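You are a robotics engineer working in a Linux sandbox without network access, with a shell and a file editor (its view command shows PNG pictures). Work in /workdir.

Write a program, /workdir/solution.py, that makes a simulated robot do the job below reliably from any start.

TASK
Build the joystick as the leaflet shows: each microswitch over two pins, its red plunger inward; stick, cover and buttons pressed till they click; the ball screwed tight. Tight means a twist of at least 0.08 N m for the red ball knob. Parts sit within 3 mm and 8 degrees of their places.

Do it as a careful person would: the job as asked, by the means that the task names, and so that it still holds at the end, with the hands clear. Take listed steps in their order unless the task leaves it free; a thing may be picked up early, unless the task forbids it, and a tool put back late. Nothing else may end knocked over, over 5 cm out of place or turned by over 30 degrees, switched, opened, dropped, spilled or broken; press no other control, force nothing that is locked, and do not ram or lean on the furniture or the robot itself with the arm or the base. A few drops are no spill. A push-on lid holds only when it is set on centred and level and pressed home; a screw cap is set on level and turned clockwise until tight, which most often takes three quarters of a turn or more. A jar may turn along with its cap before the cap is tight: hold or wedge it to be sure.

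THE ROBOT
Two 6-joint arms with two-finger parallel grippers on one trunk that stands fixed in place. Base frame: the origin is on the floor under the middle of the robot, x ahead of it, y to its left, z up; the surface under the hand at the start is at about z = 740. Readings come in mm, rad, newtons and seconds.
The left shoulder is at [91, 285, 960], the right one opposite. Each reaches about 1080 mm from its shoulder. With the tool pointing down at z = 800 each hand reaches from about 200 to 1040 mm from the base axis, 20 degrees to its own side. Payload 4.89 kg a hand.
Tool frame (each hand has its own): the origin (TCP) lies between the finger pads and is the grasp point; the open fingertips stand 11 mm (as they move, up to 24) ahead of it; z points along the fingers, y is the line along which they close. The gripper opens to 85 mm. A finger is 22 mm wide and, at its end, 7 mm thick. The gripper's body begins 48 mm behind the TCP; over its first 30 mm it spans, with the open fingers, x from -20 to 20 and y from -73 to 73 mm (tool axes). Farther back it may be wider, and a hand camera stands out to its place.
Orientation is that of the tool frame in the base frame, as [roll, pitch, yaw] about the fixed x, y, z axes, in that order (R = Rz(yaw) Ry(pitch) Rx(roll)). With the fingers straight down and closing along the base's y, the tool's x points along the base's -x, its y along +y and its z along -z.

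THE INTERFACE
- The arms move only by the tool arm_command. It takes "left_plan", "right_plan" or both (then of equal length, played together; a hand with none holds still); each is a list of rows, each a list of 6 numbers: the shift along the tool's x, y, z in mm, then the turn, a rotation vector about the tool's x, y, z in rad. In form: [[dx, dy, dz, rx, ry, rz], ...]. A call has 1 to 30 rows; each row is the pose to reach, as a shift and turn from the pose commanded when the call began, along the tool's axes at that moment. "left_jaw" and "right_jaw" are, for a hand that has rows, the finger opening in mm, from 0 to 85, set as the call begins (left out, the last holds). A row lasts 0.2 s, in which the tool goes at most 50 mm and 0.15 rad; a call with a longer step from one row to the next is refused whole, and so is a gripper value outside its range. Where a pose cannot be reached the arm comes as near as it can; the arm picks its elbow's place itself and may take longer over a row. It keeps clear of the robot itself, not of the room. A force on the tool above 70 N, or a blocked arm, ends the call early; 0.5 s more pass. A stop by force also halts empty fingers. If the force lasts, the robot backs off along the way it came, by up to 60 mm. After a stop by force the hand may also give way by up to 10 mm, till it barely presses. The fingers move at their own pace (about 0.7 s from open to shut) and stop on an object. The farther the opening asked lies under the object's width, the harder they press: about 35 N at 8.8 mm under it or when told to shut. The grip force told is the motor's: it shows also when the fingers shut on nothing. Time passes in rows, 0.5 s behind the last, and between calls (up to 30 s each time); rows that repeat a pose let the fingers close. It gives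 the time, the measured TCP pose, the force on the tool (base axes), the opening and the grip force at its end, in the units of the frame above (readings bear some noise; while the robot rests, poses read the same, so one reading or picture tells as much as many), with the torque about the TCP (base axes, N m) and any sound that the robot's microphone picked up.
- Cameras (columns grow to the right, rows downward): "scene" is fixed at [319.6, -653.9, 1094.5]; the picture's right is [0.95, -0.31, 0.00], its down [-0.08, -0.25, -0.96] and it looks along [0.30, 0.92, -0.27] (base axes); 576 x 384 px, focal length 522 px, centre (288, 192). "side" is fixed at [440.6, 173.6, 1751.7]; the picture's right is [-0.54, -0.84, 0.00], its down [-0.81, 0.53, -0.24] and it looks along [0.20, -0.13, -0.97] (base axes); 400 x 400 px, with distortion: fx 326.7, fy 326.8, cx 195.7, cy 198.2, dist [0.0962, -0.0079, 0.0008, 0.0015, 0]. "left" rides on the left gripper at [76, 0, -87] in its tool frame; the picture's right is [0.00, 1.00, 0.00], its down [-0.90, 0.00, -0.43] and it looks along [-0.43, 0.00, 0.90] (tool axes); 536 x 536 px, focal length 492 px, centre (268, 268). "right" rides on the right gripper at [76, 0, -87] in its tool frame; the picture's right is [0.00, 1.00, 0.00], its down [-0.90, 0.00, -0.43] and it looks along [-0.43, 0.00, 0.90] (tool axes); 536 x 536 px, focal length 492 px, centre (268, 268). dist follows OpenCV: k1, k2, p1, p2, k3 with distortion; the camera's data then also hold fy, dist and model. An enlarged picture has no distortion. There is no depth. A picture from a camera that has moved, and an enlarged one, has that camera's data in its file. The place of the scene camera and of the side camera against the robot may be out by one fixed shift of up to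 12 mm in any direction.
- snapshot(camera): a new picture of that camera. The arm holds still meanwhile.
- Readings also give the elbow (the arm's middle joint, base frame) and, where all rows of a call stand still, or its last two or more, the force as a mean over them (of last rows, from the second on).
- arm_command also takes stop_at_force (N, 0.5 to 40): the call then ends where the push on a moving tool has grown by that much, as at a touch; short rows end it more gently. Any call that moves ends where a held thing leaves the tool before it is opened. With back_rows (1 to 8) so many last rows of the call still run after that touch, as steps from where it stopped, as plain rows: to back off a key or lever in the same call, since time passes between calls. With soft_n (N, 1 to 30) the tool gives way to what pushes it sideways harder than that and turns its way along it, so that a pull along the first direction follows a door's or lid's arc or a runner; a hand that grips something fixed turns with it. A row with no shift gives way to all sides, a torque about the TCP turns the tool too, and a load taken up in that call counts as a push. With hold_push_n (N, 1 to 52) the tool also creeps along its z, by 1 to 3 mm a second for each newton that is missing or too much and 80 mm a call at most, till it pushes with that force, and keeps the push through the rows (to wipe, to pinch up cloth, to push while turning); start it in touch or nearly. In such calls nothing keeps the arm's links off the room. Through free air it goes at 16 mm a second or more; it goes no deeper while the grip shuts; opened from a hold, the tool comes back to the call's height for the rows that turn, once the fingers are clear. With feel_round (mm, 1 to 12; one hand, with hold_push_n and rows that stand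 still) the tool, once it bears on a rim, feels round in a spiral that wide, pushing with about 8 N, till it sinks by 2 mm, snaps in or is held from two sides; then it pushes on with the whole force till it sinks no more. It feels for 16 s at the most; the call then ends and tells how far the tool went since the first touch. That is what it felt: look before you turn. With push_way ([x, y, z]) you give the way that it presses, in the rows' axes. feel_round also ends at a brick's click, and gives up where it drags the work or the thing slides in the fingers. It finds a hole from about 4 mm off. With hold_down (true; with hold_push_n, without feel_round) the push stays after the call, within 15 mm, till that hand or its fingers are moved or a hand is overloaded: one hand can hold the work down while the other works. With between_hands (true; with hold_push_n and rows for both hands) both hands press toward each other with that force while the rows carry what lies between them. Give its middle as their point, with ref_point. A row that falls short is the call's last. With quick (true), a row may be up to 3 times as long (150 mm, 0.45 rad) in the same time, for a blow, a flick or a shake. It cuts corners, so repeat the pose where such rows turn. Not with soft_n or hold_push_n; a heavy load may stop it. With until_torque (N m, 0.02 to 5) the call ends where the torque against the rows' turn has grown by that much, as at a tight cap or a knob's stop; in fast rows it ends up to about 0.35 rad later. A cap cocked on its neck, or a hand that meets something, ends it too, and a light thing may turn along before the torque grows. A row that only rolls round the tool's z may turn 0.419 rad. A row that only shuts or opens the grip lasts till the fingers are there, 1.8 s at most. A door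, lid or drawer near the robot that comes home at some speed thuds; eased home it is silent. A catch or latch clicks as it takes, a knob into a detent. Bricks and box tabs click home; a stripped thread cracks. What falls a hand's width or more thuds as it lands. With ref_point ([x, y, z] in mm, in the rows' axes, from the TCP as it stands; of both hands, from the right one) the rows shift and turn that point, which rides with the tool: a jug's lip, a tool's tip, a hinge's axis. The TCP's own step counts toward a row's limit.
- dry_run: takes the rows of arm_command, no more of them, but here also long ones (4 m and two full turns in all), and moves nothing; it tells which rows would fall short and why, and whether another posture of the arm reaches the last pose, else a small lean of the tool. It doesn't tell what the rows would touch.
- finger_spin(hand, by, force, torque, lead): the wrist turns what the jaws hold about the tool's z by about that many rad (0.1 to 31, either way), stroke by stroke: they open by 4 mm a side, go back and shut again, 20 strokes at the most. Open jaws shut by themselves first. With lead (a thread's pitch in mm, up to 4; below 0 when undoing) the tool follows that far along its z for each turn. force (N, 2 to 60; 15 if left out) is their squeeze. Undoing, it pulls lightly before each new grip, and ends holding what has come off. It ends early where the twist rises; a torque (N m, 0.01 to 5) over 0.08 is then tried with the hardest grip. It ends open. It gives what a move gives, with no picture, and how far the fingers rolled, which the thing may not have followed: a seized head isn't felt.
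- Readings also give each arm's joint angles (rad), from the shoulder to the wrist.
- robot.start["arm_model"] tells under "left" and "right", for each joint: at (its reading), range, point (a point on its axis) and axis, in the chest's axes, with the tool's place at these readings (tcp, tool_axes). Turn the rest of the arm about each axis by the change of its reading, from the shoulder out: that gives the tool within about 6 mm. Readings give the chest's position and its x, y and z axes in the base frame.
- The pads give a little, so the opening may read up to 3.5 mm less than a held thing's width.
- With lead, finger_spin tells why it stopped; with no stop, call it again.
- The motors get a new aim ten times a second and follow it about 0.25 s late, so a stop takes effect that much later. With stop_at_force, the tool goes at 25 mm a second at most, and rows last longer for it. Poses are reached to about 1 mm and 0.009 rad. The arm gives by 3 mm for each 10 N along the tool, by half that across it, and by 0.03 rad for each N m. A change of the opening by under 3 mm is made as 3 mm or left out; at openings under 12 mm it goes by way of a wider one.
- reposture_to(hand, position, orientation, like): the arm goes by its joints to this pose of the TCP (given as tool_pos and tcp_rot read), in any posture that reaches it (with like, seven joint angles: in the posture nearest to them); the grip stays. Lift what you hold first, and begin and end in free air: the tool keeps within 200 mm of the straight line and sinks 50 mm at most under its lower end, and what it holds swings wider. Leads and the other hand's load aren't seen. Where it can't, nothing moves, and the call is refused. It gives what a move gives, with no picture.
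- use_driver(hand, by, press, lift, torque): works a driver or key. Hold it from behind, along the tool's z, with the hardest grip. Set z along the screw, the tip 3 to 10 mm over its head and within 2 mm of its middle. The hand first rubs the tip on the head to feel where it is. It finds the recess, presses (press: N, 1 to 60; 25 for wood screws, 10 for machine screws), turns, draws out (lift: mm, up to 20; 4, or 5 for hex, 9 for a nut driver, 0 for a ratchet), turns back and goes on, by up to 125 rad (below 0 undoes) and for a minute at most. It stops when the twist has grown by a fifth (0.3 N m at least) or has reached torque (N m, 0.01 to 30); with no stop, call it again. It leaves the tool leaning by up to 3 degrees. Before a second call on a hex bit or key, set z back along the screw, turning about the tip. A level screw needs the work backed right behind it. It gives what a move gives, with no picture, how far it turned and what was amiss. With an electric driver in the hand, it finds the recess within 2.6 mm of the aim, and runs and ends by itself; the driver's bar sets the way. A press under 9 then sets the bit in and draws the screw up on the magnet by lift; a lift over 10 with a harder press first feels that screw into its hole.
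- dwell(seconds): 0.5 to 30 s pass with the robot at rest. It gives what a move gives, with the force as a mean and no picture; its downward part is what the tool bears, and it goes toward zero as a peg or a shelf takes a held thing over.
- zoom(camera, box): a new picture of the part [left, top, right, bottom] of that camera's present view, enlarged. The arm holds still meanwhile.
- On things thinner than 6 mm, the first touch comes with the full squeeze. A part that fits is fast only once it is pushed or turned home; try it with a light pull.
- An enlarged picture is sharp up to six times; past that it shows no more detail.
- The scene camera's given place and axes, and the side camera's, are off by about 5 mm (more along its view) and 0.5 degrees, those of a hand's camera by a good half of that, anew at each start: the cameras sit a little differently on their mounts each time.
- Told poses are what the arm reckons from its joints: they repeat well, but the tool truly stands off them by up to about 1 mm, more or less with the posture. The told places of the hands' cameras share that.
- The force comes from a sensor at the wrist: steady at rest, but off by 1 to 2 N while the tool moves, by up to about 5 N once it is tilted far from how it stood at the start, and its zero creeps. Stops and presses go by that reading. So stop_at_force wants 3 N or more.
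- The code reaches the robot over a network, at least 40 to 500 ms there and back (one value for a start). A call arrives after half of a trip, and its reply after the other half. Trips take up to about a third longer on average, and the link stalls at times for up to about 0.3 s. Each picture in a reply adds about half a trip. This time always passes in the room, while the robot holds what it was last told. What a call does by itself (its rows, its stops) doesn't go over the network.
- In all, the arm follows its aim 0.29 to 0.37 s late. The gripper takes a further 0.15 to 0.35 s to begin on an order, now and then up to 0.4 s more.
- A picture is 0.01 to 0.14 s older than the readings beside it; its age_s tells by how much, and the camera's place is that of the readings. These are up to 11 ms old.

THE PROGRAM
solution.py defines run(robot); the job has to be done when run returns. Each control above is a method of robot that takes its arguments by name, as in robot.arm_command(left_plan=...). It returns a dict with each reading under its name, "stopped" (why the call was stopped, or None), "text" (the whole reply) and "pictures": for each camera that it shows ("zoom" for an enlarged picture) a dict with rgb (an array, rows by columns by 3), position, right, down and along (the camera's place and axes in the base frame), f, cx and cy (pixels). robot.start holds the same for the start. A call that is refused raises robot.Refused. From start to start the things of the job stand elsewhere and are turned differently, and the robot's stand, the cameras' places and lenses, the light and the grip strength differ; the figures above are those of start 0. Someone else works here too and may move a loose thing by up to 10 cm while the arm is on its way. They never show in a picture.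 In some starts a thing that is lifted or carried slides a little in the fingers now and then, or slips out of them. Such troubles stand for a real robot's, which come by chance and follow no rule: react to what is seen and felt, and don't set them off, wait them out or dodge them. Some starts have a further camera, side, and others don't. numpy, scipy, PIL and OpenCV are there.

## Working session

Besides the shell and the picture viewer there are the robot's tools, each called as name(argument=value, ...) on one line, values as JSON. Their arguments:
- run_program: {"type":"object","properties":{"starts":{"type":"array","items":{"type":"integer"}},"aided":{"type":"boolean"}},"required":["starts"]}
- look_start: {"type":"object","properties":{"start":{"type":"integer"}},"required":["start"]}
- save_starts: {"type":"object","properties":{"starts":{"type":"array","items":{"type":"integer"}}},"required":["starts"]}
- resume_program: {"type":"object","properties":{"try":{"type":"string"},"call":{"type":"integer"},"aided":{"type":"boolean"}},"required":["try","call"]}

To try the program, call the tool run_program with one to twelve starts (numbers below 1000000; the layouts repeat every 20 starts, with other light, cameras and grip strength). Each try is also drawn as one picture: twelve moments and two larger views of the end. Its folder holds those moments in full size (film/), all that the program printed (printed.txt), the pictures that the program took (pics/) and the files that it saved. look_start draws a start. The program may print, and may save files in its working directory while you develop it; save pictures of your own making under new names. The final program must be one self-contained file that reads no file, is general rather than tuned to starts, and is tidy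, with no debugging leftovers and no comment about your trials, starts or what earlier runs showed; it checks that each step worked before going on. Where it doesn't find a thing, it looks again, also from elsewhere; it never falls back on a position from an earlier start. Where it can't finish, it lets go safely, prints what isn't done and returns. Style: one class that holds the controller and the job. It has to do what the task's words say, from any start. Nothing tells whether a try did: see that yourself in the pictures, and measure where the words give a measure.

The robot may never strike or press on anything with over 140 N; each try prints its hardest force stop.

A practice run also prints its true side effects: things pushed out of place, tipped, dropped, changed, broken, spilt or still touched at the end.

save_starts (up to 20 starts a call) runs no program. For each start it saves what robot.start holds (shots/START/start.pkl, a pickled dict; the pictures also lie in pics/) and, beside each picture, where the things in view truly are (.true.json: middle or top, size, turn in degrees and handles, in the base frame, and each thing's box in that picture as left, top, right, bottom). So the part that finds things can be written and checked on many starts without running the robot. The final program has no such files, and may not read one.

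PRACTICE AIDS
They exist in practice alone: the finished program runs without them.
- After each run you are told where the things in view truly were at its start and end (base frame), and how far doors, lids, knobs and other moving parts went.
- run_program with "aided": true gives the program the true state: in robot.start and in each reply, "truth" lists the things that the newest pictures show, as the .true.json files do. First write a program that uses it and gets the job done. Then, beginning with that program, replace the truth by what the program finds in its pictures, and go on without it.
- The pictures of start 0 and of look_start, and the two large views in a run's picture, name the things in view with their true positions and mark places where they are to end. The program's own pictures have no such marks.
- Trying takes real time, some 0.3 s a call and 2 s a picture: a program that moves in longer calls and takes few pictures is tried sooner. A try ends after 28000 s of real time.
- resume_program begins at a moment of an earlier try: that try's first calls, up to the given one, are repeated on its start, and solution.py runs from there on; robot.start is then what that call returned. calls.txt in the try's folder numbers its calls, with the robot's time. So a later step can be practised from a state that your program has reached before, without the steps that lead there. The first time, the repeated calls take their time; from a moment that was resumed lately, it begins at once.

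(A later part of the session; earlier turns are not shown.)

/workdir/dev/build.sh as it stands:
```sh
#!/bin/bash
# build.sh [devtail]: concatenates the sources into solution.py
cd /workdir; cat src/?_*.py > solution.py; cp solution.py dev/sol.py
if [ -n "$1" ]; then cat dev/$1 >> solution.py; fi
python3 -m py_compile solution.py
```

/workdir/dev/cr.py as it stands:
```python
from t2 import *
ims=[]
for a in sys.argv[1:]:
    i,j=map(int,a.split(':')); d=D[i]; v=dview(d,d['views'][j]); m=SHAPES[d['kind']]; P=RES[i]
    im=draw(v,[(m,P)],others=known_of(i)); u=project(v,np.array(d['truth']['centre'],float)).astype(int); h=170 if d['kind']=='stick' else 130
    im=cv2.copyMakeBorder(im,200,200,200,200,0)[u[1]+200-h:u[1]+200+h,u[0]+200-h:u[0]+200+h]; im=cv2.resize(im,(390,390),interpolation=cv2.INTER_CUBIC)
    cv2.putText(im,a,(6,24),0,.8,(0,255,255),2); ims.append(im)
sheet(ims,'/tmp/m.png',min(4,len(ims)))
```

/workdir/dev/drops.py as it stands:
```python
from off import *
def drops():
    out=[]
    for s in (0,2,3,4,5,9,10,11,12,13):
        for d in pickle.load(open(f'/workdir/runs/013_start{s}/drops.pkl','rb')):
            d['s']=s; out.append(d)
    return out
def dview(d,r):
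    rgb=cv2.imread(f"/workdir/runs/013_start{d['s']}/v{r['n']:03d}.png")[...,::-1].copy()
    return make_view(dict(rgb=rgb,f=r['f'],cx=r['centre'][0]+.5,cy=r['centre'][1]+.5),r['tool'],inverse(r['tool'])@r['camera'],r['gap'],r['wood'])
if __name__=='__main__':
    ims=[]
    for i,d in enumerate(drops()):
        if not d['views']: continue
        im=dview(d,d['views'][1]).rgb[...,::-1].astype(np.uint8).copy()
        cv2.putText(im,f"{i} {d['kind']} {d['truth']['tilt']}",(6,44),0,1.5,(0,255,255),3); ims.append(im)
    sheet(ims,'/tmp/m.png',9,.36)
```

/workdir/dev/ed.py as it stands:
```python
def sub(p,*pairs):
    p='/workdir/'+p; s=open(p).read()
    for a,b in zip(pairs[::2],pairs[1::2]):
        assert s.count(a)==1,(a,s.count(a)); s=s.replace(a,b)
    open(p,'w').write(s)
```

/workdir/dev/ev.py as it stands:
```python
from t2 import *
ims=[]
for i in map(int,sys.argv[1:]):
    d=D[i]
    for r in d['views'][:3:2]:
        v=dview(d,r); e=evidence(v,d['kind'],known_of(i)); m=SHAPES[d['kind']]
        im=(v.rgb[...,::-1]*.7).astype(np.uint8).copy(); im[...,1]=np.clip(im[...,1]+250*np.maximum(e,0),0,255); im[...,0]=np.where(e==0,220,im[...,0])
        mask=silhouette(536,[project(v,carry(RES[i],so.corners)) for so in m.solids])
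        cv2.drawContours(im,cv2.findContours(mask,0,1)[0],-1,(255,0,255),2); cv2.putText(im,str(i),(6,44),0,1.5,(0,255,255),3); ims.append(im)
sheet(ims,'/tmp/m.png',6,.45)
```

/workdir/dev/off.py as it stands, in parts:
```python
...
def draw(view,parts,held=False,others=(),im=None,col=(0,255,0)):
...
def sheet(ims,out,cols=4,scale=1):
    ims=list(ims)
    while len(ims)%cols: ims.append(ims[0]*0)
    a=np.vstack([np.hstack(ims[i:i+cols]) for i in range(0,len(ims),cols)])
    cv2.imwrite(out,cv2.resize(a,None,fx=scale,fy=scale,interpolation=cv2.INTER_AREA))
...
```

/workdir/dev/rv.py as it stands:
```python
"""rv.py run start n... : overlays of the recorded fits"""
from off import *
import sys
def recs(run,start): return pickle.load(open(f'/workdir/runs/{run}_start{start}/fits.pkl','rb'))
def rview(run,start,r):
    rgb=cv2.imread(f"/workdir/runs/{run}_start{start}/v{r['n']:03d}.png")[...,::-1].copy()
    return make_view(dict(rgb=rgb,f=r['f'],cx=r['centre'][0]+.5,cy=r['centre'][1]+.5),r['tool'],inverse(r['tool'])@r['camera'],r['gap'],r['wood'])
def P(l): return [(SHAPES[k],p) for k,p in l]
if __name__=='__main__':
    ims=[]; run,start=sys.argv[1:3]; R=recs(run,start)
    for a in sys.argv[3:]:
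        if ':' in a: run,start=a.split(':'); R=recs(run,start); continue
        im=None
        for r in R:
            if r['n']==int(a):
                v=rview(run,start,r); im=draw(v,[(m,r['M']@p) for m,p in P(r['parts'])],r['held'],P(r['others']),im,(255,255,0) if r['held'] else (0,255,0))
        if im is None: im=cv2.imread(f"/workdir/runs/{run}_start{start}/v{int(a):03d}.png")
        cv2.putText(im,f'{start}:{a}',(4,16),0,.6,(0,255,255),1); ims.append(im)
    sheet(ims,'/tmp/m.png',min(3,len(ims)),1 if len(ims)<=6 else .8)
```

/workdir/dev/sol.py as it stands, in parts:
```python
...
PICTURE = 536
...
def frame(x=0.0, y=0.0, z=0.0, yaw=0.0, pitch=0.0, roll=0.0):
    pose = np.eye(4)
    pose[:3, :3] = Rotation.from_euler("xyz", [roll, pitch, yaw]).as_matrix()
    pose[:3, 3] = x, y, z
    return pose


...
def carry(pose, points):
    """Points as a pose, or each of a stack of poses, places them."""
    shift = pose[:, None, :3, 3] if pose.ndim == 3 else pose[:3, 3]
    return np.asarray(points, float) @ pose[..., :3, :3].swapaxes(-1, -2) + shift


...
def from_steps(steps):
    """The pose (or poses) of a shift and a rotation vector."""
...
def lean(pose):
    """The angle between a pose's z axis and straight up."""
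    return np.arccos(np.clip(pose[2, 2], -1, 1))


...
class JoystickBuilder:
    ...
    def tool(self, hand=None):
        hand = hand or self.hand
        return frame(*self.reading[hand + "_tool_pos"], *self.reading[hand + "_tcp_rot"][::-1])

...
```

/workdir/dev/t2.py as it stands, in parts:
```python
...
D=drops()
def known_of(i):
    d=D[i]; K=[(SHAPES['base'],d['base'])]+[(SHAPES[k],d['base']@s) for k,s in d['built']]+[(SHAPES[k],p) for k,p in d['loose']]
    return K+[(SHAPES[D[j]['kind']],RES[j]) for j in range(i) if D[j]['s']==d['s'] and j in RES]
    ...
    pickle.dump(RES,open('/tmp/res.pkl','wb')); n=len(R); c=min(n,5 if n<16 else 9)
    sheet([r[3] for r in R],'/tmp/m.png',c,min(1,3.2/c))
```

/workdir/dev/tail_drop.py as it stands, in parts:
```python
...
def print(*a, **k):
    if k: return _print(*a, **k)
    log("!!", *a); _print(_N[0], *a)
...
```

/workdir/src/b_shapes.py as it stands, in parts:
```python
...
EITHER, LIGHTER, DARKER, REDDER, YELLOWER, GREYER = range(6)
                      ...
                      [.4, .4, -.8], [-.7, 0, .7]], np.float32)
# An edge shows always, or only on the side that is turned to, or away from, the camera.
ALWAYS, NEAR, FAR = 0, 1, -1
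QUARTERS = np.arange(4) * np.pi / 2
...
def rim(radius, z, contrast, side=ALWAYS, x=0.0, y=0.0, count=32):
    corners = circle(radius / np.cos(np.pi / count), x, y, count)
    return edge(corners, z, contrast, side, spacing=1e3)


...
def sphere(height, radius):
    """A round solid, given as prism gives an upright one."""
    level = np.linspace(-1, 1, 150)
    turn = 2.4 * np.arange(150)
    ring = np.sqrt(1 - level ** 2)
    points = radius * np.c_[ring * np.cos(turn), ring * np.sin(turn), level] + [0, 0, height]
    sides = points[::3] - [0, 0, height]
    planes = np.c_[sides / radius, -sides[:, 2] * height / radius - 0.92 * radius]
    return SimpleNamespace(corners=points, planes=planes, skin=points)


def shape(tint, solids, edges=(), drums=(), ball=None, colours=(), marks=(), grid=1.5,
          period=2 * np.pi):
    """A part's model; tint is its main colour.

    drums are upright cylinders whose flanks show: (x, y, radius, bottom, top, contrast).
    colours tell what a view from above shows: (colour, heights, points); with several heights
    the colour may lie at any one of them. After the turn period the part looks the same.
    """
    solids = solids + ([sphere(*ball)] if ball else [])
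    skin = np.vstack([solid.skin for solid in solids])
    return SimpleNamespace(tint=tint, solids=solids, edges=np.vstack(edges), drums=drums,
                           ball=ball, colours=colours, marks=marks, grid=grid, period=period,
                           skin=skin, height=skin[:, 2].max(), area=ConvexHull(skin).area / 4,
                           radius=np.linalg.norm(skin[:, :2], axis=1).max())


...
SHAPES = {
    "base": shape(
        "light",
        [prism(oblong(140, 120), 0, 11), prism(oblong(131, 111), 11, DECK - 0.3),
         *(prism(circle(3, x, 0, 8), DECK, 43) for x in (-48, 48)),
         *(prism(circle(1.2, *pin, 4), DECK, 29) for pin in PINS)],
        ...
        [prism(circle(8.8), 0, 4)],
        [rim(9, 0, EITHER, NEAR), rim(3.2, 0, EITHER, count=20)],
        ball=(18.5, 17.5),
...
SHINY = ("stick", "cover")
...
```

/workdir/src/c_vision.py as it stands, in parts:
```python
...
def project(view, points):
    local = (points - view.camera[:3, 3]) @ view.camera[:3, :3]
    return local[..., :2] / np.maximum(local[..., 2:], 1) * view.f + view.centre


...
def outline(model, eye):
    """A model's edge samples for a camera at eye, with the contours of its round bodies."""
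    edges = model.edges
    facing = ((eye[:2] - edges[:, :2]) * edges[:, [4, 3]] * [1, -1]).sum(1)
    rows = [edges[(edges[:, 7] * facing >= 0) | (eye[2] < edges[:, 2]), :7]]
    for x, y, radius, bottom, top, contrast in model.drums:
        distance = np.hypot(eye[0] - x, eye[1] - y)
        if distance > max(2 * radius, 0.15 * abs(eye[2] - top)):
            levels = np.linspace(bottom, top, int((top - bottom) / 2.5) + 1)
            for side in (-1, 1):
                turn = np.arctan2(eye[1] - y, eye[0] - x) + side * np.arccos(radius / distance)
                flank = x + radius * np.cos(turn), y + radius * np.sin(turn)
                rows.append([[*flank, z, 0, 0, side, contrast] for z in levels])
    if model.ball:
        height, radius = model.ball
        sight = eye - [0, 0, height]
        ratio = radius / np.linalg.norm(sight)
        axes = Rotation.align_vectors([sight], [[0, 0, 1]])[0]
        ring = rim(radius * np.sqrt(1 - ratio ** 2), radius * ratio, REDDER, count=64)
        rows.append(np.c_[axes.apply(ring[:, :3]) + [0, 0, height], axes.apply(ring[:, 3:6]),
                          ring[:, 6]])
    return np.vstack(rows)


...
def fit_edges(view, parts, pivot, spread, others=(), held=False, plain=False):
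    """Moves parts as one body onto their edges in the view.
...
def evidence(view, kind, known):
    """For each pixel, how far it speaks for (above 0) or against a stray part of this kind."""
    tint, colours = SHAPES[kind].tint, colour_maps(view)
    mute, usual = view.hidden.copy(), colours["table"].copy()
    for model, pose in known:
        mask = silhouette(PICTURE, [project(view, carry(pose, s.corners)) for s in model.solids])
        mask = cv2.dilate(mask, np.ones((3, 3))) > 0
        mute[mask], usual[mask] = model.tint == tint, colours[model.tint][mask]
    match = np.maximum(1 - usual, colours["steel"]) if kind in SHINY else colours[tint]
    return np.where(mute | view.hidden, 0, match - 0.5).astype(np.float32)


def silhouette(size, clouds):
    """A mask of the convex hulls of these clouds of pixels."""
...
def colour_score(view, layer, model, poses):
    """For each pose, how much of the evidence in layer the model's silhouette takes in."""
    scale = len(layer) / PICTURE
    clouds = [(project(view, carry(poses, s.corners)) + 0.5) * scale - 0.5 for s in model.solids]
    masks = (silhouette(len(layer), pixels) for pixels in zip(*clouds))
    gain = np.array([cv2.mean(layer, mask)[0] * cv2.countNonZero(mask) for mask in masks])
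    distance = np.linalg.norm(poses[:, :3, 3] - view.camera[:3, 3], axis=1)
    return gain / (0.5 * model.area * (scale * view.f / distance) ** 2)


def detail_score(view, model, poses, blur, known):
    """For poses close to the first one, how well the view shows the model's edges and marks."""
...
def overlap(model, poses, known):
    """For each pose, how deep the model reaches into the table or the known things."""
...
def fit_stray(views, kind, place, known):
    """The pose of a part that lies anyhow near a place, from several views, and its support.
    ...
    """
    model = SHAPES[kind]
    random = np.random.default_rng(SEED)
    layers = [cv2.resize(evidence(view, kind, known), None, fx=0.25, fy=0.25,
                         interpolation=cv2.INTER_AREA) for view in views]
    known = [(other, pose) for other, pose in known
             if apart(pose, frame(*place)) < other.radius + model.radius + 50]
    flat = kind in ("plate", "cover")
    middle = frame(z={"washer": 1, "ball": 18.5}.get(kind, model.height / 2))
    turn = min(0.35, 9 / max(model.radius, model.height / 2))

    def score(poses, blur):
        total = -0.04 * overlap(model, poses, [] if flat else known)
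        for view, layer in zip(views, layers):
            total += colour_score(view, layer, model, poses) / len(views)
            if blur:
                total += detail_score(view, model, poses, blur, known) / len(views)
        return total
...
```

```bash
cd /workdir && dev/build.sh && cd dev && export OMP_NUM_THREADS=1 && (timeout 250 python3 mock.py 0 1 2 > /tmp/mock.txt 2>&1 &) ; cd /workdir/dev && timeout 500 python3 t1.py 2>&1 | cut -c1-260; cat /tmp/mock.txt; cat off.py
```

```text
missed 12 right stick [601. -78.]
150.6922435760498 {'base': 0.5, 'switch': 0.17, 'stick': 0.22, 'plate': 0.07, 'cover': 2.38, 'button': 0.04, 'washer': 0.03, 'ball': 0.03, 'holder': 0.06, 'pack': 0.16}
('ball', np.False_) 17 [(0.85, 0.34, 9, 'r', 'button'), (0.87, 0.32, 11, 'l', 'button'), (0.84, 0.31, 11, 'l', 'button'), (0.8, 0.25, 10, 'l', 'button'), (0.77, 0.25, 10, 'l', 'button'), (0.7, 0.27, 4, 'l', 'button')]
('ball', True) 23 [(0.56, 0.06, 19, 'r'), (0.58, 0.06, 2, 'r'), (0.56, 0.09, 12, 'r'), (0.56, 0.11, 12, 'r'), (0.61, 0.11, 16, 'r'), (0.57, 0.12, 7, 'r')]
('base', np.False_) 6 [(0.67, 0.26, 6, 'r', '-'), (0.81, 0.2, 4, 'r', '-'), (0.63, 0.25, 4, 'l', 'ball'), (0.58, 0.27, 17, 'r', '-'), (0.71, 0.19, 9, 'r', '-'), (0.56, 0.12, 14, 'r', '-')]
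('base', np.True_) 7 [(0.92, 0.63, 17, 'r'), (0.96, 0.64, 1, 'r'), (0.94, 0.77, 10, 'r'), (0.94, 0.78, 19, 'r'), (1.0, 0.77, 4, 'l'), (0.91, 0.86, 2, 'r')]
('button', np.False_) 79 [(0.67, 0.66, 10, 'r', 'ball'), (0.71, 0.55, 14, 'r', 'ball'), (0.61, 0.62, 10, 'l', 'button'), (0.91, 0.41, 16, 'r', 'ball'), (0.76, 0.49, 4, 'l', 'ball'), (0.72, 0.5, 13, 'r', 'ball')]
('button', True) 14 [(0.56, 0.38, 10, 'l'), (0.57, 0.39, 10, 'l'), (0.66, 0.35, 11, 'l'), (0.59, 0.44, 10, 'l'), (0.58, 0.48, 10, 'l'), (0.56, 0.55, 10, 'l')]
('cover', np.False_) 8 [(0.63, 0.22, 4, 'l', '-'), (0.6, 0.2, 10, 'l', '-'), (0.59, 0.2, 10, 'l', '-'), (0.58, 0.2, 10, 'l', '-'), (0.62, 0.13, 11, 'r', '-'), (0.6, 0.12, 11, 'l', '-')]
('cover', np.True_) 3 [(0.86, 0.98, 11, 'l'), (0.93, 1.0, 4, 'l'), (0.99, 0.98, 10, 'l')]
('holder', np.False_) 81 [(1.0, 1.0, 4, 'r', '-'), (1.0, 1.0, 12, 'r', '-'), (0.82, 1.0, 4, 'l', '-'), (0.71, 0.9, 5, 'r', '-'), (0.75, 0.8, 18, 'r', 'holder'), (0.68, 0.64, 14, 'r', 'ball')]
('holder', np.True_) 17 [(1.0, 1.0, 10, 'r'), (1.0, 1.0, 11, 'r'), (1.0, 1.0, 0, 'r'), (1.0, 1.0, 1, 'r'), (1.0, 1.0, 2, 'r'), (1.0, 1.0, 3, 'r')]
('pack', False) 9 [(0.94, 1.0, 4, 'r', '-'), (0.93, 1.0, 4, 'r', '-'), (0.57, 0.74, 13, 'r', '-'), (0.55, 0.74, 3, 'r', '-'), (0.57, 0.26, 12, 'r', '-'), (0.57, 0.2, 9, 'r', '-')]
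('pack', np.True_) 20 [(0.99, 0.0, 5, 'r'), (0.74, 0.0, 9, 'r'), (0.87, 0.0, 10, 'r'), (0.96, 0.0, 16, 'r'), (0.58, 0.95, 1, 'r'), (0.8, 0.94, 11, 'r')]
('plate', np.False_) 21 [(0.68, 0.53, 13, 'r', '-'), (0.68, 0.52, 19, 'r', '-'), (0.59, 0.58, 0, 'r', '-'), (0.57, 0.6, 4, 'r', '-'), (0.59, 0.52, 12, 'r', '-'), (0.68, 0.45, 10, 'r', '-')]
('plate', np.True_) 12 [(0.57, 0.0, 11, 'r'), (0.67, 0.9, 7, 'r'), (0.7, 0.91, 11, 'l'), (0.72, 1.0, 13, 'r'), (1.0, 0.8, 1, 'r'), (0.84, 1.0, 0, 'r')]
('stick', np.False_) 195 [(0.68, 1.0, 4, 'l', '-'), (0.79, 0.73, 16, 'r', '-'), (0.7, 0.77, 10, 'r', '-'), (0.84, 0.63, 12, 'r', '-'), (0.81, 0.65, 3, 'r', '-'), (0.81, 0.63, 10, 'l', '-')]
('stick', np.True_) 13 [(0.9, 0.83, 4, 'l'), (0.92, 0.83, 7, 'r'), (0.83, 0.94, 8, 'r'), (0.92, 0.86, 2, 'r'), (0.92, 0.93, 4, 'r'), (0.97, 0.89, 1, 'r')]
('switch', np.False_) 124 [(0.78, 0.59, 4, 'r', '-'), (0.63, 0.7, 4, 'l', '-'), (0.65, 0.62, 0, 'r', 'pack'), (0.79, 0.51, 6, 'r', '-'), (0.82, 0.47, 11, 'r', 'pack'), (0.79, 0.48, 1, 'r', '-')]
('switch', np.True_) 55 [(0.99, 0.62, 10, 'r'), (0.9, 0.69, 11, 'r'), (0.86, 0.73, 17, 'r'), (0.99, 0.64, 11, 'r'), (0.92, 0.75, 0, 'r'), (0.86, 0.81, 16, 'r')]
('washer', np.False_) 177 [(0.67, 0.6, 3, 'r', '-'), (0.65, 0.6, 16, 'r', '-'), (0.68, 0.48, 11, 'r', '-'), (0.6, 0.5, 16, 'r', '-'), (0.56, 0.52, 10, 'r', '-'), (0.67, 0.42, 11, 'l', '-')]
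('washer', True) 19 [(0.78, 1.0, 10, 'r'), (1.0, 0.84, 3, 'r'), (1.0, 0.9, 17, 'r'), (1.0, 0.94, 13, 'r'), (1.0, 0.94, 18, 'r'), (1.0, 0.95, 16, 'r')]
0 11 219 far 832 1.7
1 11 232 far 728 2.0
2 11 217 far 772 2.0
import json,pickle,numpy as np,cv2,time,glob
import sol
from sol import *
NOM=np.eye(4); NOM[:3,:3]=np.c_[[0,1,0],[-.9031,0,-.4294],[-.4294,0,.9031]]; NOM[:3,3]=[76.3,0,-87]
def told(pic):
    T=np.eye(4); T[:3,:3]=np.c_[pic['right'],pic['down'],pic['along']]; T[:3,3]=pic['position']; return T
def toolof(r,h): return frame(*r[h+'_tool_pos'],*r[h+'_tcp_rot'][::-1])
def load(name):
    d=json.load(open(name+'.json')); p={k:(np.array(v) if isinstance(v,list) else v) for k,v in d.items()}
    p['rgb']=cv2.imread(name+'.png')[...,::-1].copy(); return p
def viewof(pic,r,h,e=np.zeros(6),wood=None):
    tool=toolof(r,h); return make_view(pic,tool,inverse(tool)@told(pic)@from_steps(e),r[h+'_finger_gap'],wood if wood is not None else wood_colour(pic['rgb']))
def draw(view,parts,held=False,others=(),im=None,col=(0,255,0)):
    if im is None:
        im=(255*(view.rgb[...,::-1]/255.)**.6).astype(np.uint8).copy()
        cs,_=cv2.findContours(view.hidden,cv2.RETR_LIST,cv2.CHAIN_APPROX_NONE); cv2.drawContours(im,cs,-1,(255,128,0),1)
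    if parts:
        P,T,C=visible_edges(view,parts,others,held)
        if len(P):
            u,n=outward(view,P,T); sc=view.f/np.linalg.norm(P.mean(0)-view.camera[:3,3]); tol=max(1,.2*sc); off=edge_offsets(view,u,n,C,1.5*tol)
            for q,o in zip(u,off): cv2.circle(im,(int(q[0]*16),int(q[1]*16)),14,col if abs(o)<tol else (0,0,255),-1,cv2.LINE_AA,4)
    return im
def sheet(ims,out,cols=4,scale=1):
    ims=list(ims)
    while len(ims)%cols: ims.append(ims[0]*0)
    a=np.vstack([np.hstack(ims[i:i+cols]) for i in range(0,len(ims),cols)])
    cv2.imwrite(out,cv2.resize(a,None,fx=scale,fy=scale,interpolation=cv2.INTER_AREA))
NAMES={'joystick base':'base','microswitch':'switch','yellow gate plate':'plate','white dust washer':'washer','steel stick':'stick','joystick cover':'cover','red fire button':'button','red ball knob':'ball','pink stick holder':'holder','black memory pack':'pack'}
def truth(s):
    T={}
    for f in glob.glob(f'/workdir/shots/{s%20}/pics/*.true.json'):
        for t in json.load(open(f))['things']:
            if t['name'] in NAMES:
                k=NAMES[t['name']]; P=frame(*t['centre'][:2],740,np.radians(t['yaw']))@{'switch':frame(3.5,-1.2),'base':frame(0,-2)}.get(k,np.eye(4))
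                T[(k,tuple(t['centre']))]=(k,P)
    return list(T.values())
```

```bash
cd /workdir/dev && cat > reg.py <<'EOF'
"""Replays recorded fits with the present shapes: support and pose change by kind."""
from rv import *
from multiprocessing import Pool
def one(a):
    run,s=a; out=[]
    for r in recs(run,s):
        k=r['parts'][0][0]
        if k=='base' and 'base' not in KINDS or KINDS and k not in KINDS: continue
        v=rview(run,s,r); M,sup=fit_edges(v,P(r['parts']),r['pivot'],r['spread'],P(r['others']),r['held'])
        p=r['parts'][0][1]; out.append((k,r['held'],s,r['n'],round(r['sup'],2),round(sup,2),round(float(np.linalg.norm((M@p-r['M']@p)[:3,3])),2)))
    return out
KINDS=sys.argv[1:]
if __name__=='__main__':
    R=sum(Pool(2).map(one,[('012',s) for s in (1,17,19,26,27,28)]),[])
    for key in sorted({r[:2] for r in R}):
        L=[r for r in R if r[:2]==key and r[4]>.5]
        print(key,len(L),'old',round(np.mean([r[4] for r in L]),2),'new',round(np.mean([r[5] for r in L]),2),'min',min(r[5] for r in L),'dmax',max(r[6] for r in L),[r[2:] for r in L if r[5]<r[4]-.1 or r[6]>.4][:6])
EOF
OMP_NUM_THREADS=1 timeout 550 python3 reg.py
```

```text
('ball', False) 12 old 1.0 new 1.0 min 1.0 dmax 0.0 []
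('ball', True) 4 old 0.97 new 0.93 min 0.91 dmax 0.82 [(1, 374, 1.0, 0.95, 0.75), (26, 254, 0.98, 0.95, 0.82)]
('button', False) 31 old 0.94 new 0.94 min 0.87 dmax 0.0 []
('button', True) 10 old 0.92 new 0.92 min 0.86 dmax 0.01 []
('cover', False) 20 old 0.96 new 0.96 min 0.85 dmax 0.01 []
('cover', True) 6 old 0.89 new 0.88 min 0.81 dmax 0.08 []
('plate', False) 18 old 0.98 new 0.98 min 0.95 dmax 0.0 []
('plate', True) 6 old 0.97 new 0.97 min 0.96 dmax 0.0 []
('stick', False) 22 old 0.93 new 0.93 min 0.83 dmax 0.0 []
('stick', True) 8 old 0.95 new 0.95 min 0.89 dmax 0.0 []
('switch', False) 79 old 0.94 new 0.94 min 0.72 dmax 0.0 []
('switch', True) 55 old 0.8 new 0.8 min 0.54 dmax 0.0 []
('washer', False) 12 old 0.82 new 0.82 min 0.55 dmax 0.0 []
('washer', True) 4 old 0.93 new 0.93 min 0.85 dmax 0.02 []
```

```bash
cd /workdir/dev && cat ed.py && python3 - <<'EOF'
from ed import sub
sub('../src/b_shapes.py', '''    level = np.linspace(-1, 1, 150)
    turn = 2.4 * np.arange(150)
    ring = np.sqrt(1 - level ** 2)
    points = radius * np.c_[ring * np.cos(turn), ring * np.sin(turn), level] + [0, 0, height]
    sides = points[::3] - [0, 0, height]
    planes = np.c_[sides / radius, -sides[:, 2] * height / radius - 0.92 * radius]
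    return SimpleNamespace(corners=points, planes=planes, skin=points)
''','''    level, turn = np.linspace(-1, 1, 150), 2.4 * np.arange(150)
    ring = np.sqrt(1 - level ** 2)
    points = radius * np.c_[ring * np.cos(turn), ring * np.sin(turn), level] + [0, 0, height]
    return SimpleNamespace(corners=points, planes=ConvexHull(points).equations, skin=points)
''')
EOF
./build.sh && export OMP_NUM_THREADS=1 && python3 reg.py ball && python3 - <<'EOF'
from t2 import *
ims=[]
for i,d in enumerate(D):
    if d['kind']=='ball' and d['views']:
        for j in range(3):
            v=dview(d,d['views'][j]); u=project(v,np.array(d['truth']['centre'],float)).astype(int); h=125
            im=(255*(v.rgb[...,::-1]/255.)**.7).astype(np.uint8)
            im=cv2.copyMakeBorder(im,200,200,200,200,0)[u[1]+200-h:u[1]+200+h,u[0]+200-h:u[0]+200+h].copy()
            cv2.putText(im,f"{i} {d['truth']['tilt']}",(4,20),0,.7,(0,255,255),2); ims.append(im)
sheet(ims,'/tmp/m.png',6,.9)
EOF
```

```text
def sub(p,*pairs):
    p='/workdir/'+p; s=open(p).read()
    for a,b in zip(pairs[::2],pairs[1::2]):
        assert s.count(a)==1,(a,s.count(a)); s=s.replace(a,b)
    open(p,'w').write(s)
('ball', False) 12 old 1.0 new 1.0 min 1.0 dmax 0.0 []
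('ball', True) 4 old 0.97 new 0.93 min 0.91 dmax 0.82 [(1, 374, 1.0, 0.95, 0.75), (26, 254, 0.98, 0.95, 0.82)]Traceback (most recent call last):
  File "<stdin>", line 2, in <module>
  File "/workdir/dev/ed.py", line 2, in sub
    p='/workdir/'+p; s=open(p).read()
                       ~~~~^^^
FileNotFoundError: [Errno 2] No such file or directory: '/workdir/../src/b_shapes.py'
```

View /tmp/m.png

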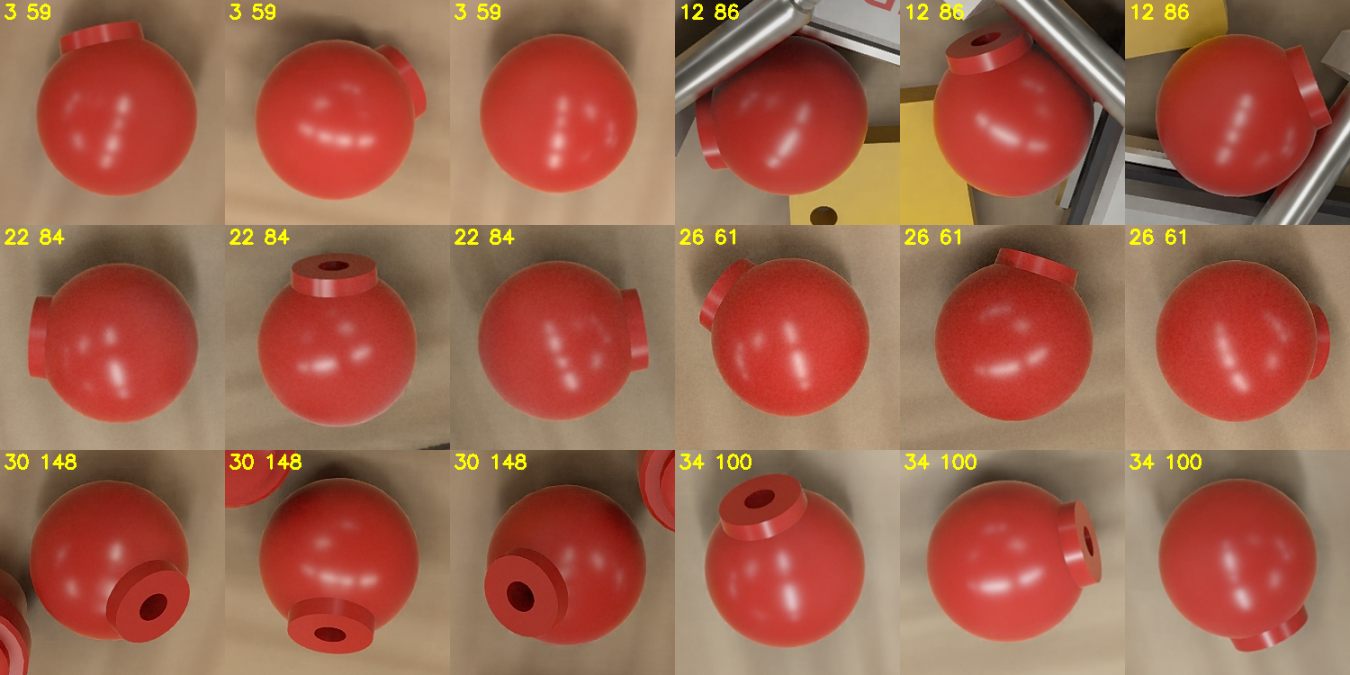

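```bash
cd /workdir/dev && python3 - <<'EOF'
from ed import sub
sub('src/b_shapes.py', '''    level = np.linspace(-1, 1, 150)
    turn = 2.4 * np.arange(150)
    ring = np.sqrt(1 - level ** 2)
    points = radius * np.c_[ring * np.cos(turn), ring * np.sin(turn), level] + [0, 0, height]
    sides = points[::3] - [0, 0, height]
    planes = np.c_[sides / radius, -sides[:, 2] * height / radius - 0.92 * radius]
    return SimpleNamespace(corners=points, planes=planes, skin=points)
''','''    level, turn = np.linspace(-1, 1, 151), 2.4 * np.arange(151)
    ring = np.sqrt(1 - level ** 2)
    points = radius * np.c_[ring * np.cos(turn), ring * np.sin(turn), level] + [0, 0, height]
    return SimpleNamespace(corners=points, planes=ConvexHull(points[::3]).equations, skin=points)
''','''[rim(9, 0, EITHER, NEAR), rim(3.2, 0, EITHER, count=20)],''','''[rim(9, 0, EITHER, NEAR, count=96), rim(3.2, 0, EITHER, count=40)],''')
EOF
./build.sh && export OMP_NUM_THREADS=1 && python3 reg.py ball && timeout 500 python3 t2.py ball
```

```text
('ball', False) 12 old 1.0 new 1.0 min 1.0 dmax 0.0 []
('ball', True) 4 old 0.97 new 0.89 min 0.84 dmax 1.19 [(1, 374, 1.0, 0.86, 0.81), (17, 257, 0.96, 0.92, 1.19), (19, 241, 0.94, 0.93, 1.18), (26, 254, 0.98, 0.84, 0.79)]
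3 ball 52/59 d1 s96 7s 1.28
12 ball 30/86 d1 s73 10s 1.19
22 ball 37/84 d2 s67 7s 1.19
26 ball 61/61 d1 s97 9s 1.37
30 ball 0/148 d1 s74 7s 1.19
34 ball 49/100 d1 s71 6s 1.21
```

```bash
cd /workdir/dev && export OMP_NUM_THREADS=1 && python3 - <<'EOF'
from t2 import *
from rv import *
for i in (12,22,30,34):
    d=D[i]; V=[dview(d,r) for r in d['views']]; K=known_of(i); m=SHAPES['ball']; c=carry(RES[i],[0,0,18.5])
    L=[cv2.resize(evidence(v,'ball',K),None,fx=.25,fy=.25,interpolation=cv2.INTER_AREA) for v in V]
    R=Rotation.random(500,random_state=1).as_rotvec(); Ps=from_steps(np.c_[np.tile(c,(500,1)),R])@frame(z=-18.5)
    cs=sum(colour_score(v,l,m,Ps) for v,l in zip(V,L))/3
    ds=np.array([sum(detail_score(v,m,P[None],2.0,[])[0] for v in V)/3 for P in Ps])
    for n,s in (('col',cs),('det',ds),('sum',cs+ds)):
        o=np.argsort(-s)[:5]; print(i,d['truth']['tilt'],n,[(round(np.degrees(lean(Ps[k]))),round(float(s[k]),3)) for k in o],'med',np.median(s).round(3))
ims=[]
for s,n in ((1,374),(17,257),(19,241)):
    r=[r for r in recs('012',s) if r['n']==n and r['held']][0]; v=rview('012',s,r)
    M,_=fit_edges(v,P_(r['parts']) if 0 else [(SHAPES['ball'],r['parts'][0][1])],r['pivot'],r['spread'],[],True)
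    ims.append(draw(v,[(SHAPES['ball'],M@r['parts'][0][1])],True))
sheet(ims,'/tmp/m.png',3,.8)
EOF
```

```text
12 86 col [(7, 1.035), (8, 1.034), (1, 1.032), (21, 1.031), (23, 1.031)] med 0.875
12 86 det [(76, 0.558), (78, 0.555), (86, 0.502), (89, 0.491), (116, 0.477)] med 0.248
12 86 sum [(76, 1.456), (78, 1.446), (86, 1.367), (72, 1.356), (89, 1.349)] med 1.165
22 84 col [(8, 1.057), (15, 1.056), (21, 1.056), (1, 1.054), (7, 1.053)] med 0.881
22 84 det [(102, 0.309), (99, 0.305), (101, 0.291), (102, 0.289), (89, 0.288)] med 0.172
22 84 sum [(50, 1.256), (44, 1.253), (28, 1.25), (29, 1.249), (18, 1.245)] med 1.062
30 148 col [(8, 1.069), (7, 1.068), (1, 1.066), (21, 1.065), (23, 1.064)] med 0.904
30 148 det [(153, 0.307), (158, 0.301), (100, 0.282), (105, 0.272), (99, 0.271)] med 0.181
30 148 sum [(17, 1.266), (30, 1.262), (15, 1.257), (18, 1.254), (23, 1.247)] med 1.099
34 100 col [(1, 1.035), (8, 1.035), (7, 1.035), (21, 1.034), (15, 1.034)] med 0.87
34 100 det [(104, 0.419), (85, 0.348), (89, 0.336), (93, 0.333), (104, 0.331)] med 0.225
34 100 sum [(104, 1.335), (85, 1.298), (89, 1.281), (25, 1.268), (41, 1.268)] med 1.108
```

View /tmp/m.png

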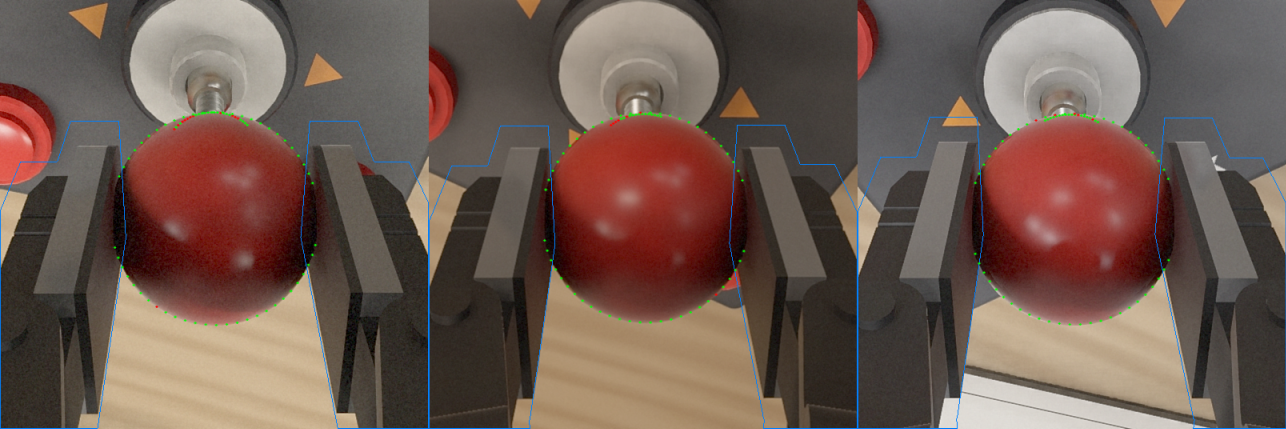

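```bash
cd /workdir/dev && python3 - <<'EOF'
from ed import sub
sub('src/c_vision.py', '''    distance = np.linalg.norm(poses[:, :3, 3] - view.camera[:3, 3], axis=1)
''','''    distance = np.linalg.norm((poses @ model.middle)[:, :3, 3] - view.camera[:3, 3], axis=1)
''','''    middle = frame(z={"washer": 1, "ball": 18.5}.get(kind, model.height / 2))
''','''    middle = model.middle
''')
sub('src/b_shapes.py','''skin=skin, height=skin[:, 2].max(), area''','''middle=frame(z=ball[0] if ball else skin[:, 2].mean()),
                           skin=skin, height=skin[:, 2].max(), area''',
'''planes=ConvexHull(points[::3]).equations, skin=points)''','''planes=ConvexHull(points[::2]).equations, skin=points)''',
'''[rim(9, 0, EITHER, NEAR, count=96), rim(3.2, 0, EITHER, count=40)],''','''[rim(9, 0, EITHER, BELOW, count=64), rim(3.2, 0, EITHER, count=32)],''',
'''# An edge shows always, or only on the side that is turned to, or away from, the camera.
ALWAYS, NEAR, FAR = 0, 1, -1''','''# An edge shows always, only on the side that is turned to or away from the camera, or only
# to a camera that is not far above it.
ALWAYS, NEAR, FAR, BELOW = 0, 1, -1, 2''')
sub('src/c_vision.py','''    rows = [edges[(edges[:, 7] * facing >= 0) | (eye[2] < edges[:, 2]), :7]]
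''','''    shown = (edges[:, 7] * facing >= 0) | (eye[2] < edges[:, 2])
    shown &= (edges[:, 7] != BELOW) | (eye[2] < 0.6 * np.linalg.norm(eye))
    rows = [edges[shown, :7]]
''')
EOF
./build.sh && export OMP_NUM_THREADS=1 && python3 -c "
from sol import *
print({k:round(m.middle[2,3],1) for k,m in SHAPES.items()})" && python3 reg.py ball && timeout 560 python3 t2.py
```

```text
{'base': np.float64(16.5), 'switch': np.float64(5.2), 'stick': np.float64(41.1), 'plate': np.float64(4.0), 'cover': np.float64(21.9), 'button': np.float64(17.7), 'washer': np.float64(3.9), 'ball': np.float64(18.5), 'holder': np.float64(7.0), 'pack': np.float64(13.0)}
('ball', False) 12 old 1.0 new 1.0 min 1.0 dmax 0.0 []
('ball', True) 4 old 0.97 new 0.97 min 0.94 dmax 0.0 []
0 butt 0/0 d2 s91 6s 0.77
1 butt 81/81 d2 s71 6s 1.25
2 wash 0/0 d2 s99 6s 1.59
3 ball 56/59 d1 s95 7s 1.29
4 swit 10/119 d14 s19 4s 0.96
5 swit 174/136 d4 s36 5s 1.25
6 stic 70/70 d1 s84 6s 1.08
7 plat 0/0 d1 s99 4s 1.81
8 cove 0/0 d1 s97 4s 1.75
9 butt 179/180 d1 s73 6s 1.19
10 butt 180/180 d1 s74 4s 0.96
11 wash 179/180 d1 s63 4s 1.72
12 ball 86/86 d1 s97 8s 1.52
13 wash 0/0 d1 s89 7s 1.58
14 stic 105/119 d42 s31 6s 0.31
15 plat 14/14 d1 s99 4s 1.86
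16 cove 13/13 d1 s98 5s 1.71
17 wash 0/0 d2 s100 4s 1.43
19 butt 80/81 d1 s74 7s 1.31
20 butt 135/134 d1 s67 6s 1.31
21 wash 0/0 d1 s100 4s 1.49
22 ball 84/84 d1 s94 7s 1.46
23 butt 81/81 d1 s73 7s 1.35
24 butt 180/180 d1 s78 6s 1.11
25 wash 0/0 d1 s95 5s 1.21
26 ball 61/61 d1 s97 9s 1.43
27 butt 0/0 d0 s96 5s 1.17
29 wash 179/180 d2 s77 6s 1.58
30 ball 148/148 d1 s92 8s 1.67
31 butt 180/180 d1 s73 6s 1.12
32 butt 0/0 d1 s93 6s 1.05
33 wash 0/0 d1 s99 6s 1.13
34 ball 100/100 d1 s94 7s 1.55
35 stic 106/118 d12 s32 8s 0.61
36 plat 12/12 d2 s100 4s 1.83
37 cove 20/20 d2 s100 5s 1.74
39 butt 82/82 d1 s74 5s 1.12
40 wash 179/180 d1 s65 4s 1.68
42 swit 40/43 d5 s95 5s 1.41
43 stic 71/71 d1 s87 7s 0.92
44 plat 1/0 d1 s97 4s 1.79
45 cove 17/17 d1 s97 5s 1.55
46 butt 80/81 d0 s74 5s 1.25
48 wash 29/29 d1 s95 4s 1.29
```

```bash
cd /workdir/dev && export OMP_NUM_THREADS=1 && python3 cr.py 4:0 4:1 4:2 5:0 5:1 5:2 14:1 35:1 && cp /tmp/m.png /tmp/m1.png && python3 ev.py 14 35 5 && python3 -c "
import cv2,numpy as np
a=cv2.imread('/tmp/m1.png'); b=cv2.imread('/tmp/m.png'); b=cv2.resize(b,None,fx=a.shape[1]/b.shape[1],fy=a.shape[1]/b.shape[1]); cv2.imwrite('/tmp/m.png',cv2.resize(np.vstack([a,b[:,:a.shape[1]]]),None,fx=.85,fy=.85,interpolation=cv2.INTER_AREA))"
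```

```text
(no output)
```

View /tmp/m.png

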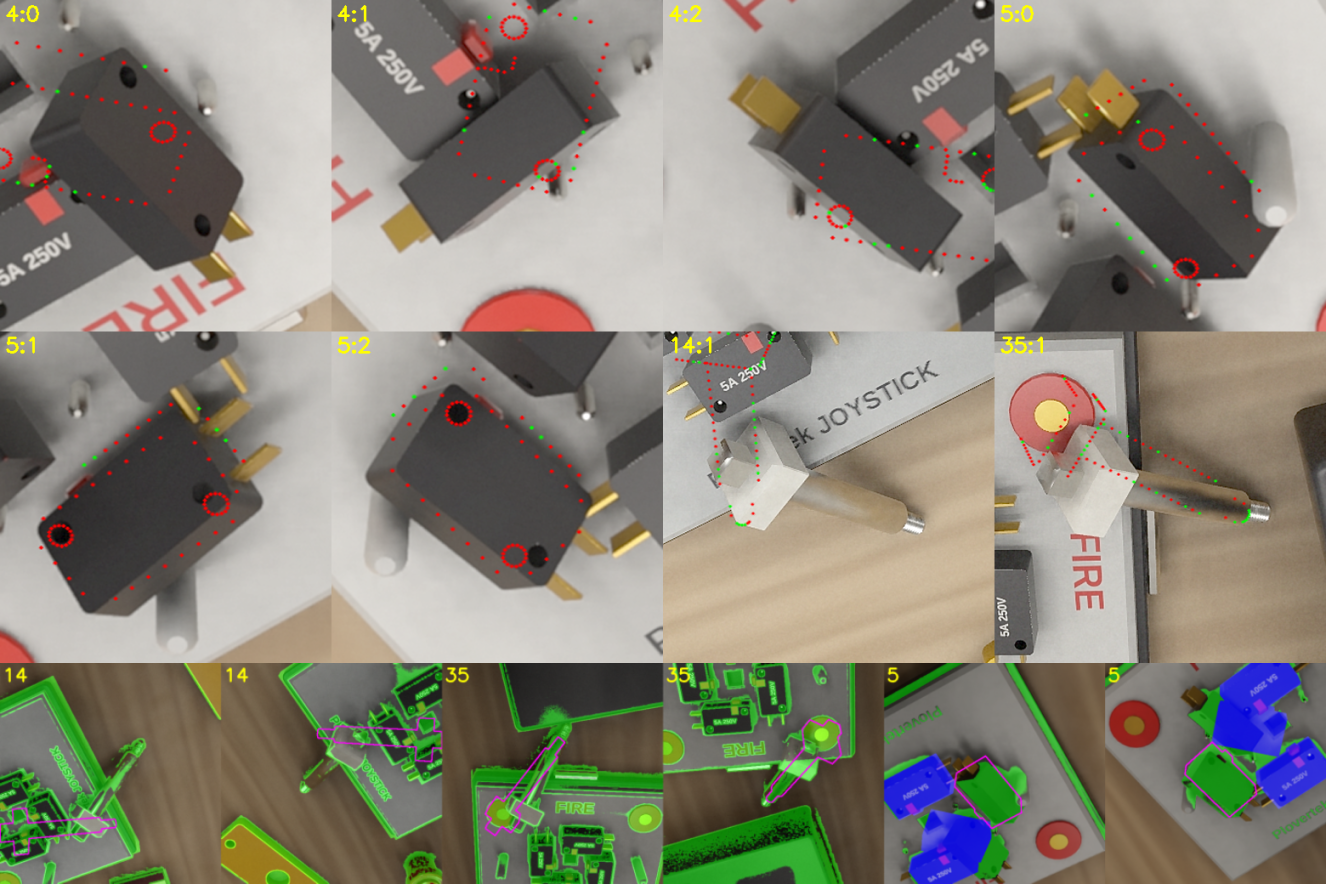

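```bash
cd /workdir/dev && python3 - <<'EOF'
from ed import sub
sub('src/c_vision.py', '''    mute, usual = view.hidden.copy(), colours["table"].copy()
    for model, pose in known:
        mask = silhouette(PICTURE, [project(view, carry(pose, s.corners)) for s in model.solids])
        mask = cv2.dilate(mask, np.ones((3, 3))) > 0
        mute[mask], usual[mask] = model.tint == tint, colours[model.tint][mask]
    match = np.maximum(1 - usual, colours["steel"]) if kind in SHINY else colours[tint]
    return np.where(mute | view.hidden, 0, match - 0.5).astype(np.float32)
''','''    weight, usual = np.ones_like(colours["table"]), colours["table"].copy()
    for model, pose in known:
        mask = silhouette(PICTURE, [project(view, carry(pose, s.corners)) for s in model.solids])
        mask = cv2.dilate(mask, np.ones((3, 3))) > 0
        weight[mask] = 0 if model.tint == tint else 0.25 if kind in SHINY else 1
        usual[mask] = colours[model.tint][mask]
    match = np.maximum(1 - usual, colours["steel"]) if kind in SHINY else colours[tint]
    return (match - 0.5) * weight * (view.hidden == 0)
''')
EOF
./build.sh && export OMP_NUM_THREADS=1; for s in 0 1 2 3; do SEED=$s timeout 200 python3 t2.py 4 5 42 14 35 6 43 16 37 | tr '\n' '|'; echo; done
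```

```text
4 swit 10/119 d14 s19 5s 0.96|5 swit 138/136 d3 s91 5s 1.41|6 stic 70/70 d1 s84 7s 0.95|14 stic 103/119 d43 s27 6s 0.2|16 cove 13/13 d1 s98 6s 1.41|35 stic 120/118 d1 s71 6s 0.58|37 cove 20/20 d2 s99 5s 1.58|42 swit 40/43 d5 s95 5s 1.41|43 stic 71/71 d1 s89 6s 0.59|
4 swit 12/119 d12 s20 4s 0.96|5 swit 138/136 d4 s91 5s 1.41|6 stic 70/70 d1 s84 6s 0.96|14 stic 105/119 d43 s35 6s 0.21|16 cove 13/13 d1 s98 5s 1.41|35 stic 120/118 d1 s71 6s 0.58|37 cove 20/20 d2 s100 5s 1.58|42 swit 44/43 d4 s95 5s 1.42|43 stic 71/71 d1 s88 7s 0.59|
4 swit 4/119 d11 s21 5s 0.98|5 swit 140/136 d4 s91 5s 1.41|6 stic 70/70 d1 s84 6s 0.95|14 stic 106/119 d44 s29 6s 0.18|16 cove 13/13 d1 s98 5s 1.41|35 stic 119/118 d1 s71 6s 0.59|37 cove 20/20 d2 s99 5s 1.58|42 swit 39/43 d5 s95 5s 1.39|43 stic 70/71 d1 s89 6s 0.59|
4 swit 7/119 d11 s22 5s 0.98|5 swit 137/136 d4 s91 5s 1.39|6 stic 70/70 d1 s85 6s 0.95|14 stic 95/119 d44 s32 6s 0.2|16 cove 13/13 d1 s98 6s 1.41|35 stic 120/118 d2 s71 6s 0.59|37 cove 20/20 d2 s99 5s 1.58|42 swit 41/43 d4 s95 5s 1.43|43 stic 70/71 d0 s89 6s 0.58|
```

```bash
cd /workdir/dev && cat > t4.py <<'EOF'
from t2 import *
for i in map(int,sys.argv[1:]):
    d=D[i]; V=[dview(d,r) for r in d['views']]; K=known_of(i); k=d['kind']; m=SHAPES[k]; place=(V[1].tool@frame(-40))[:2,3]
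    L=[cv2.resize(evidence(v,k,K),None,fx=.25,fy=.25,interpolation=cv2.INTER_AREA) for v in V]
    ov=sol.overlap
    def guided(model,poses,known):
        c=carry(poses,[[0,0,m.height/2]])[:,0]
        return np.maximum(0,np.linalg.norm(c-d['truth']['centre'],axis=1)-5)+np.maximum(0,abs(np.degrees(np.arccos(poses[:,2,2].clip(-1,1)))-d['truth']['tilt'])-5)*.3
    sol.overlap=guided; T,s=fit_stray(V,k,place,K); sol.overlap=ov
    for n,P in (('true',T),('found',RES[i])):
        print(i,n,round(np.degrees(lean(P))),'sup',round(s,2),'col',[round(float(colour_score(v,l,m,P[None])[0]),2) for v,l in zip(V,L)],'det',[round(float(detail_score(v,m,P[None],1.,K)[0]),2) for v in V],'ov',overlap(m,P[None],K).round(1))
EOF
OMP_NUM_THREADS=1 python3 t4.py 4 14
```

```text
4 true 115 sup 0.87 col [0.69, 0.69, 0.6] det [0.31, 0.45, 0.54] ov [0.]
4 found 7 sup 0.87 col [0.81, 0.79, 0.78] det [0.2, 0.17, 0.27] ov [0.8]
14 true 119 sup 0.84 col [0.11, -0.0, -0.11] det [0.37, 0.29, 0.29] ov [0.]
14 found 95 sup 0.84 col [0.03, 0.07, 0.01] det [0.27, 0.12, 0.11] ov [0.]
```

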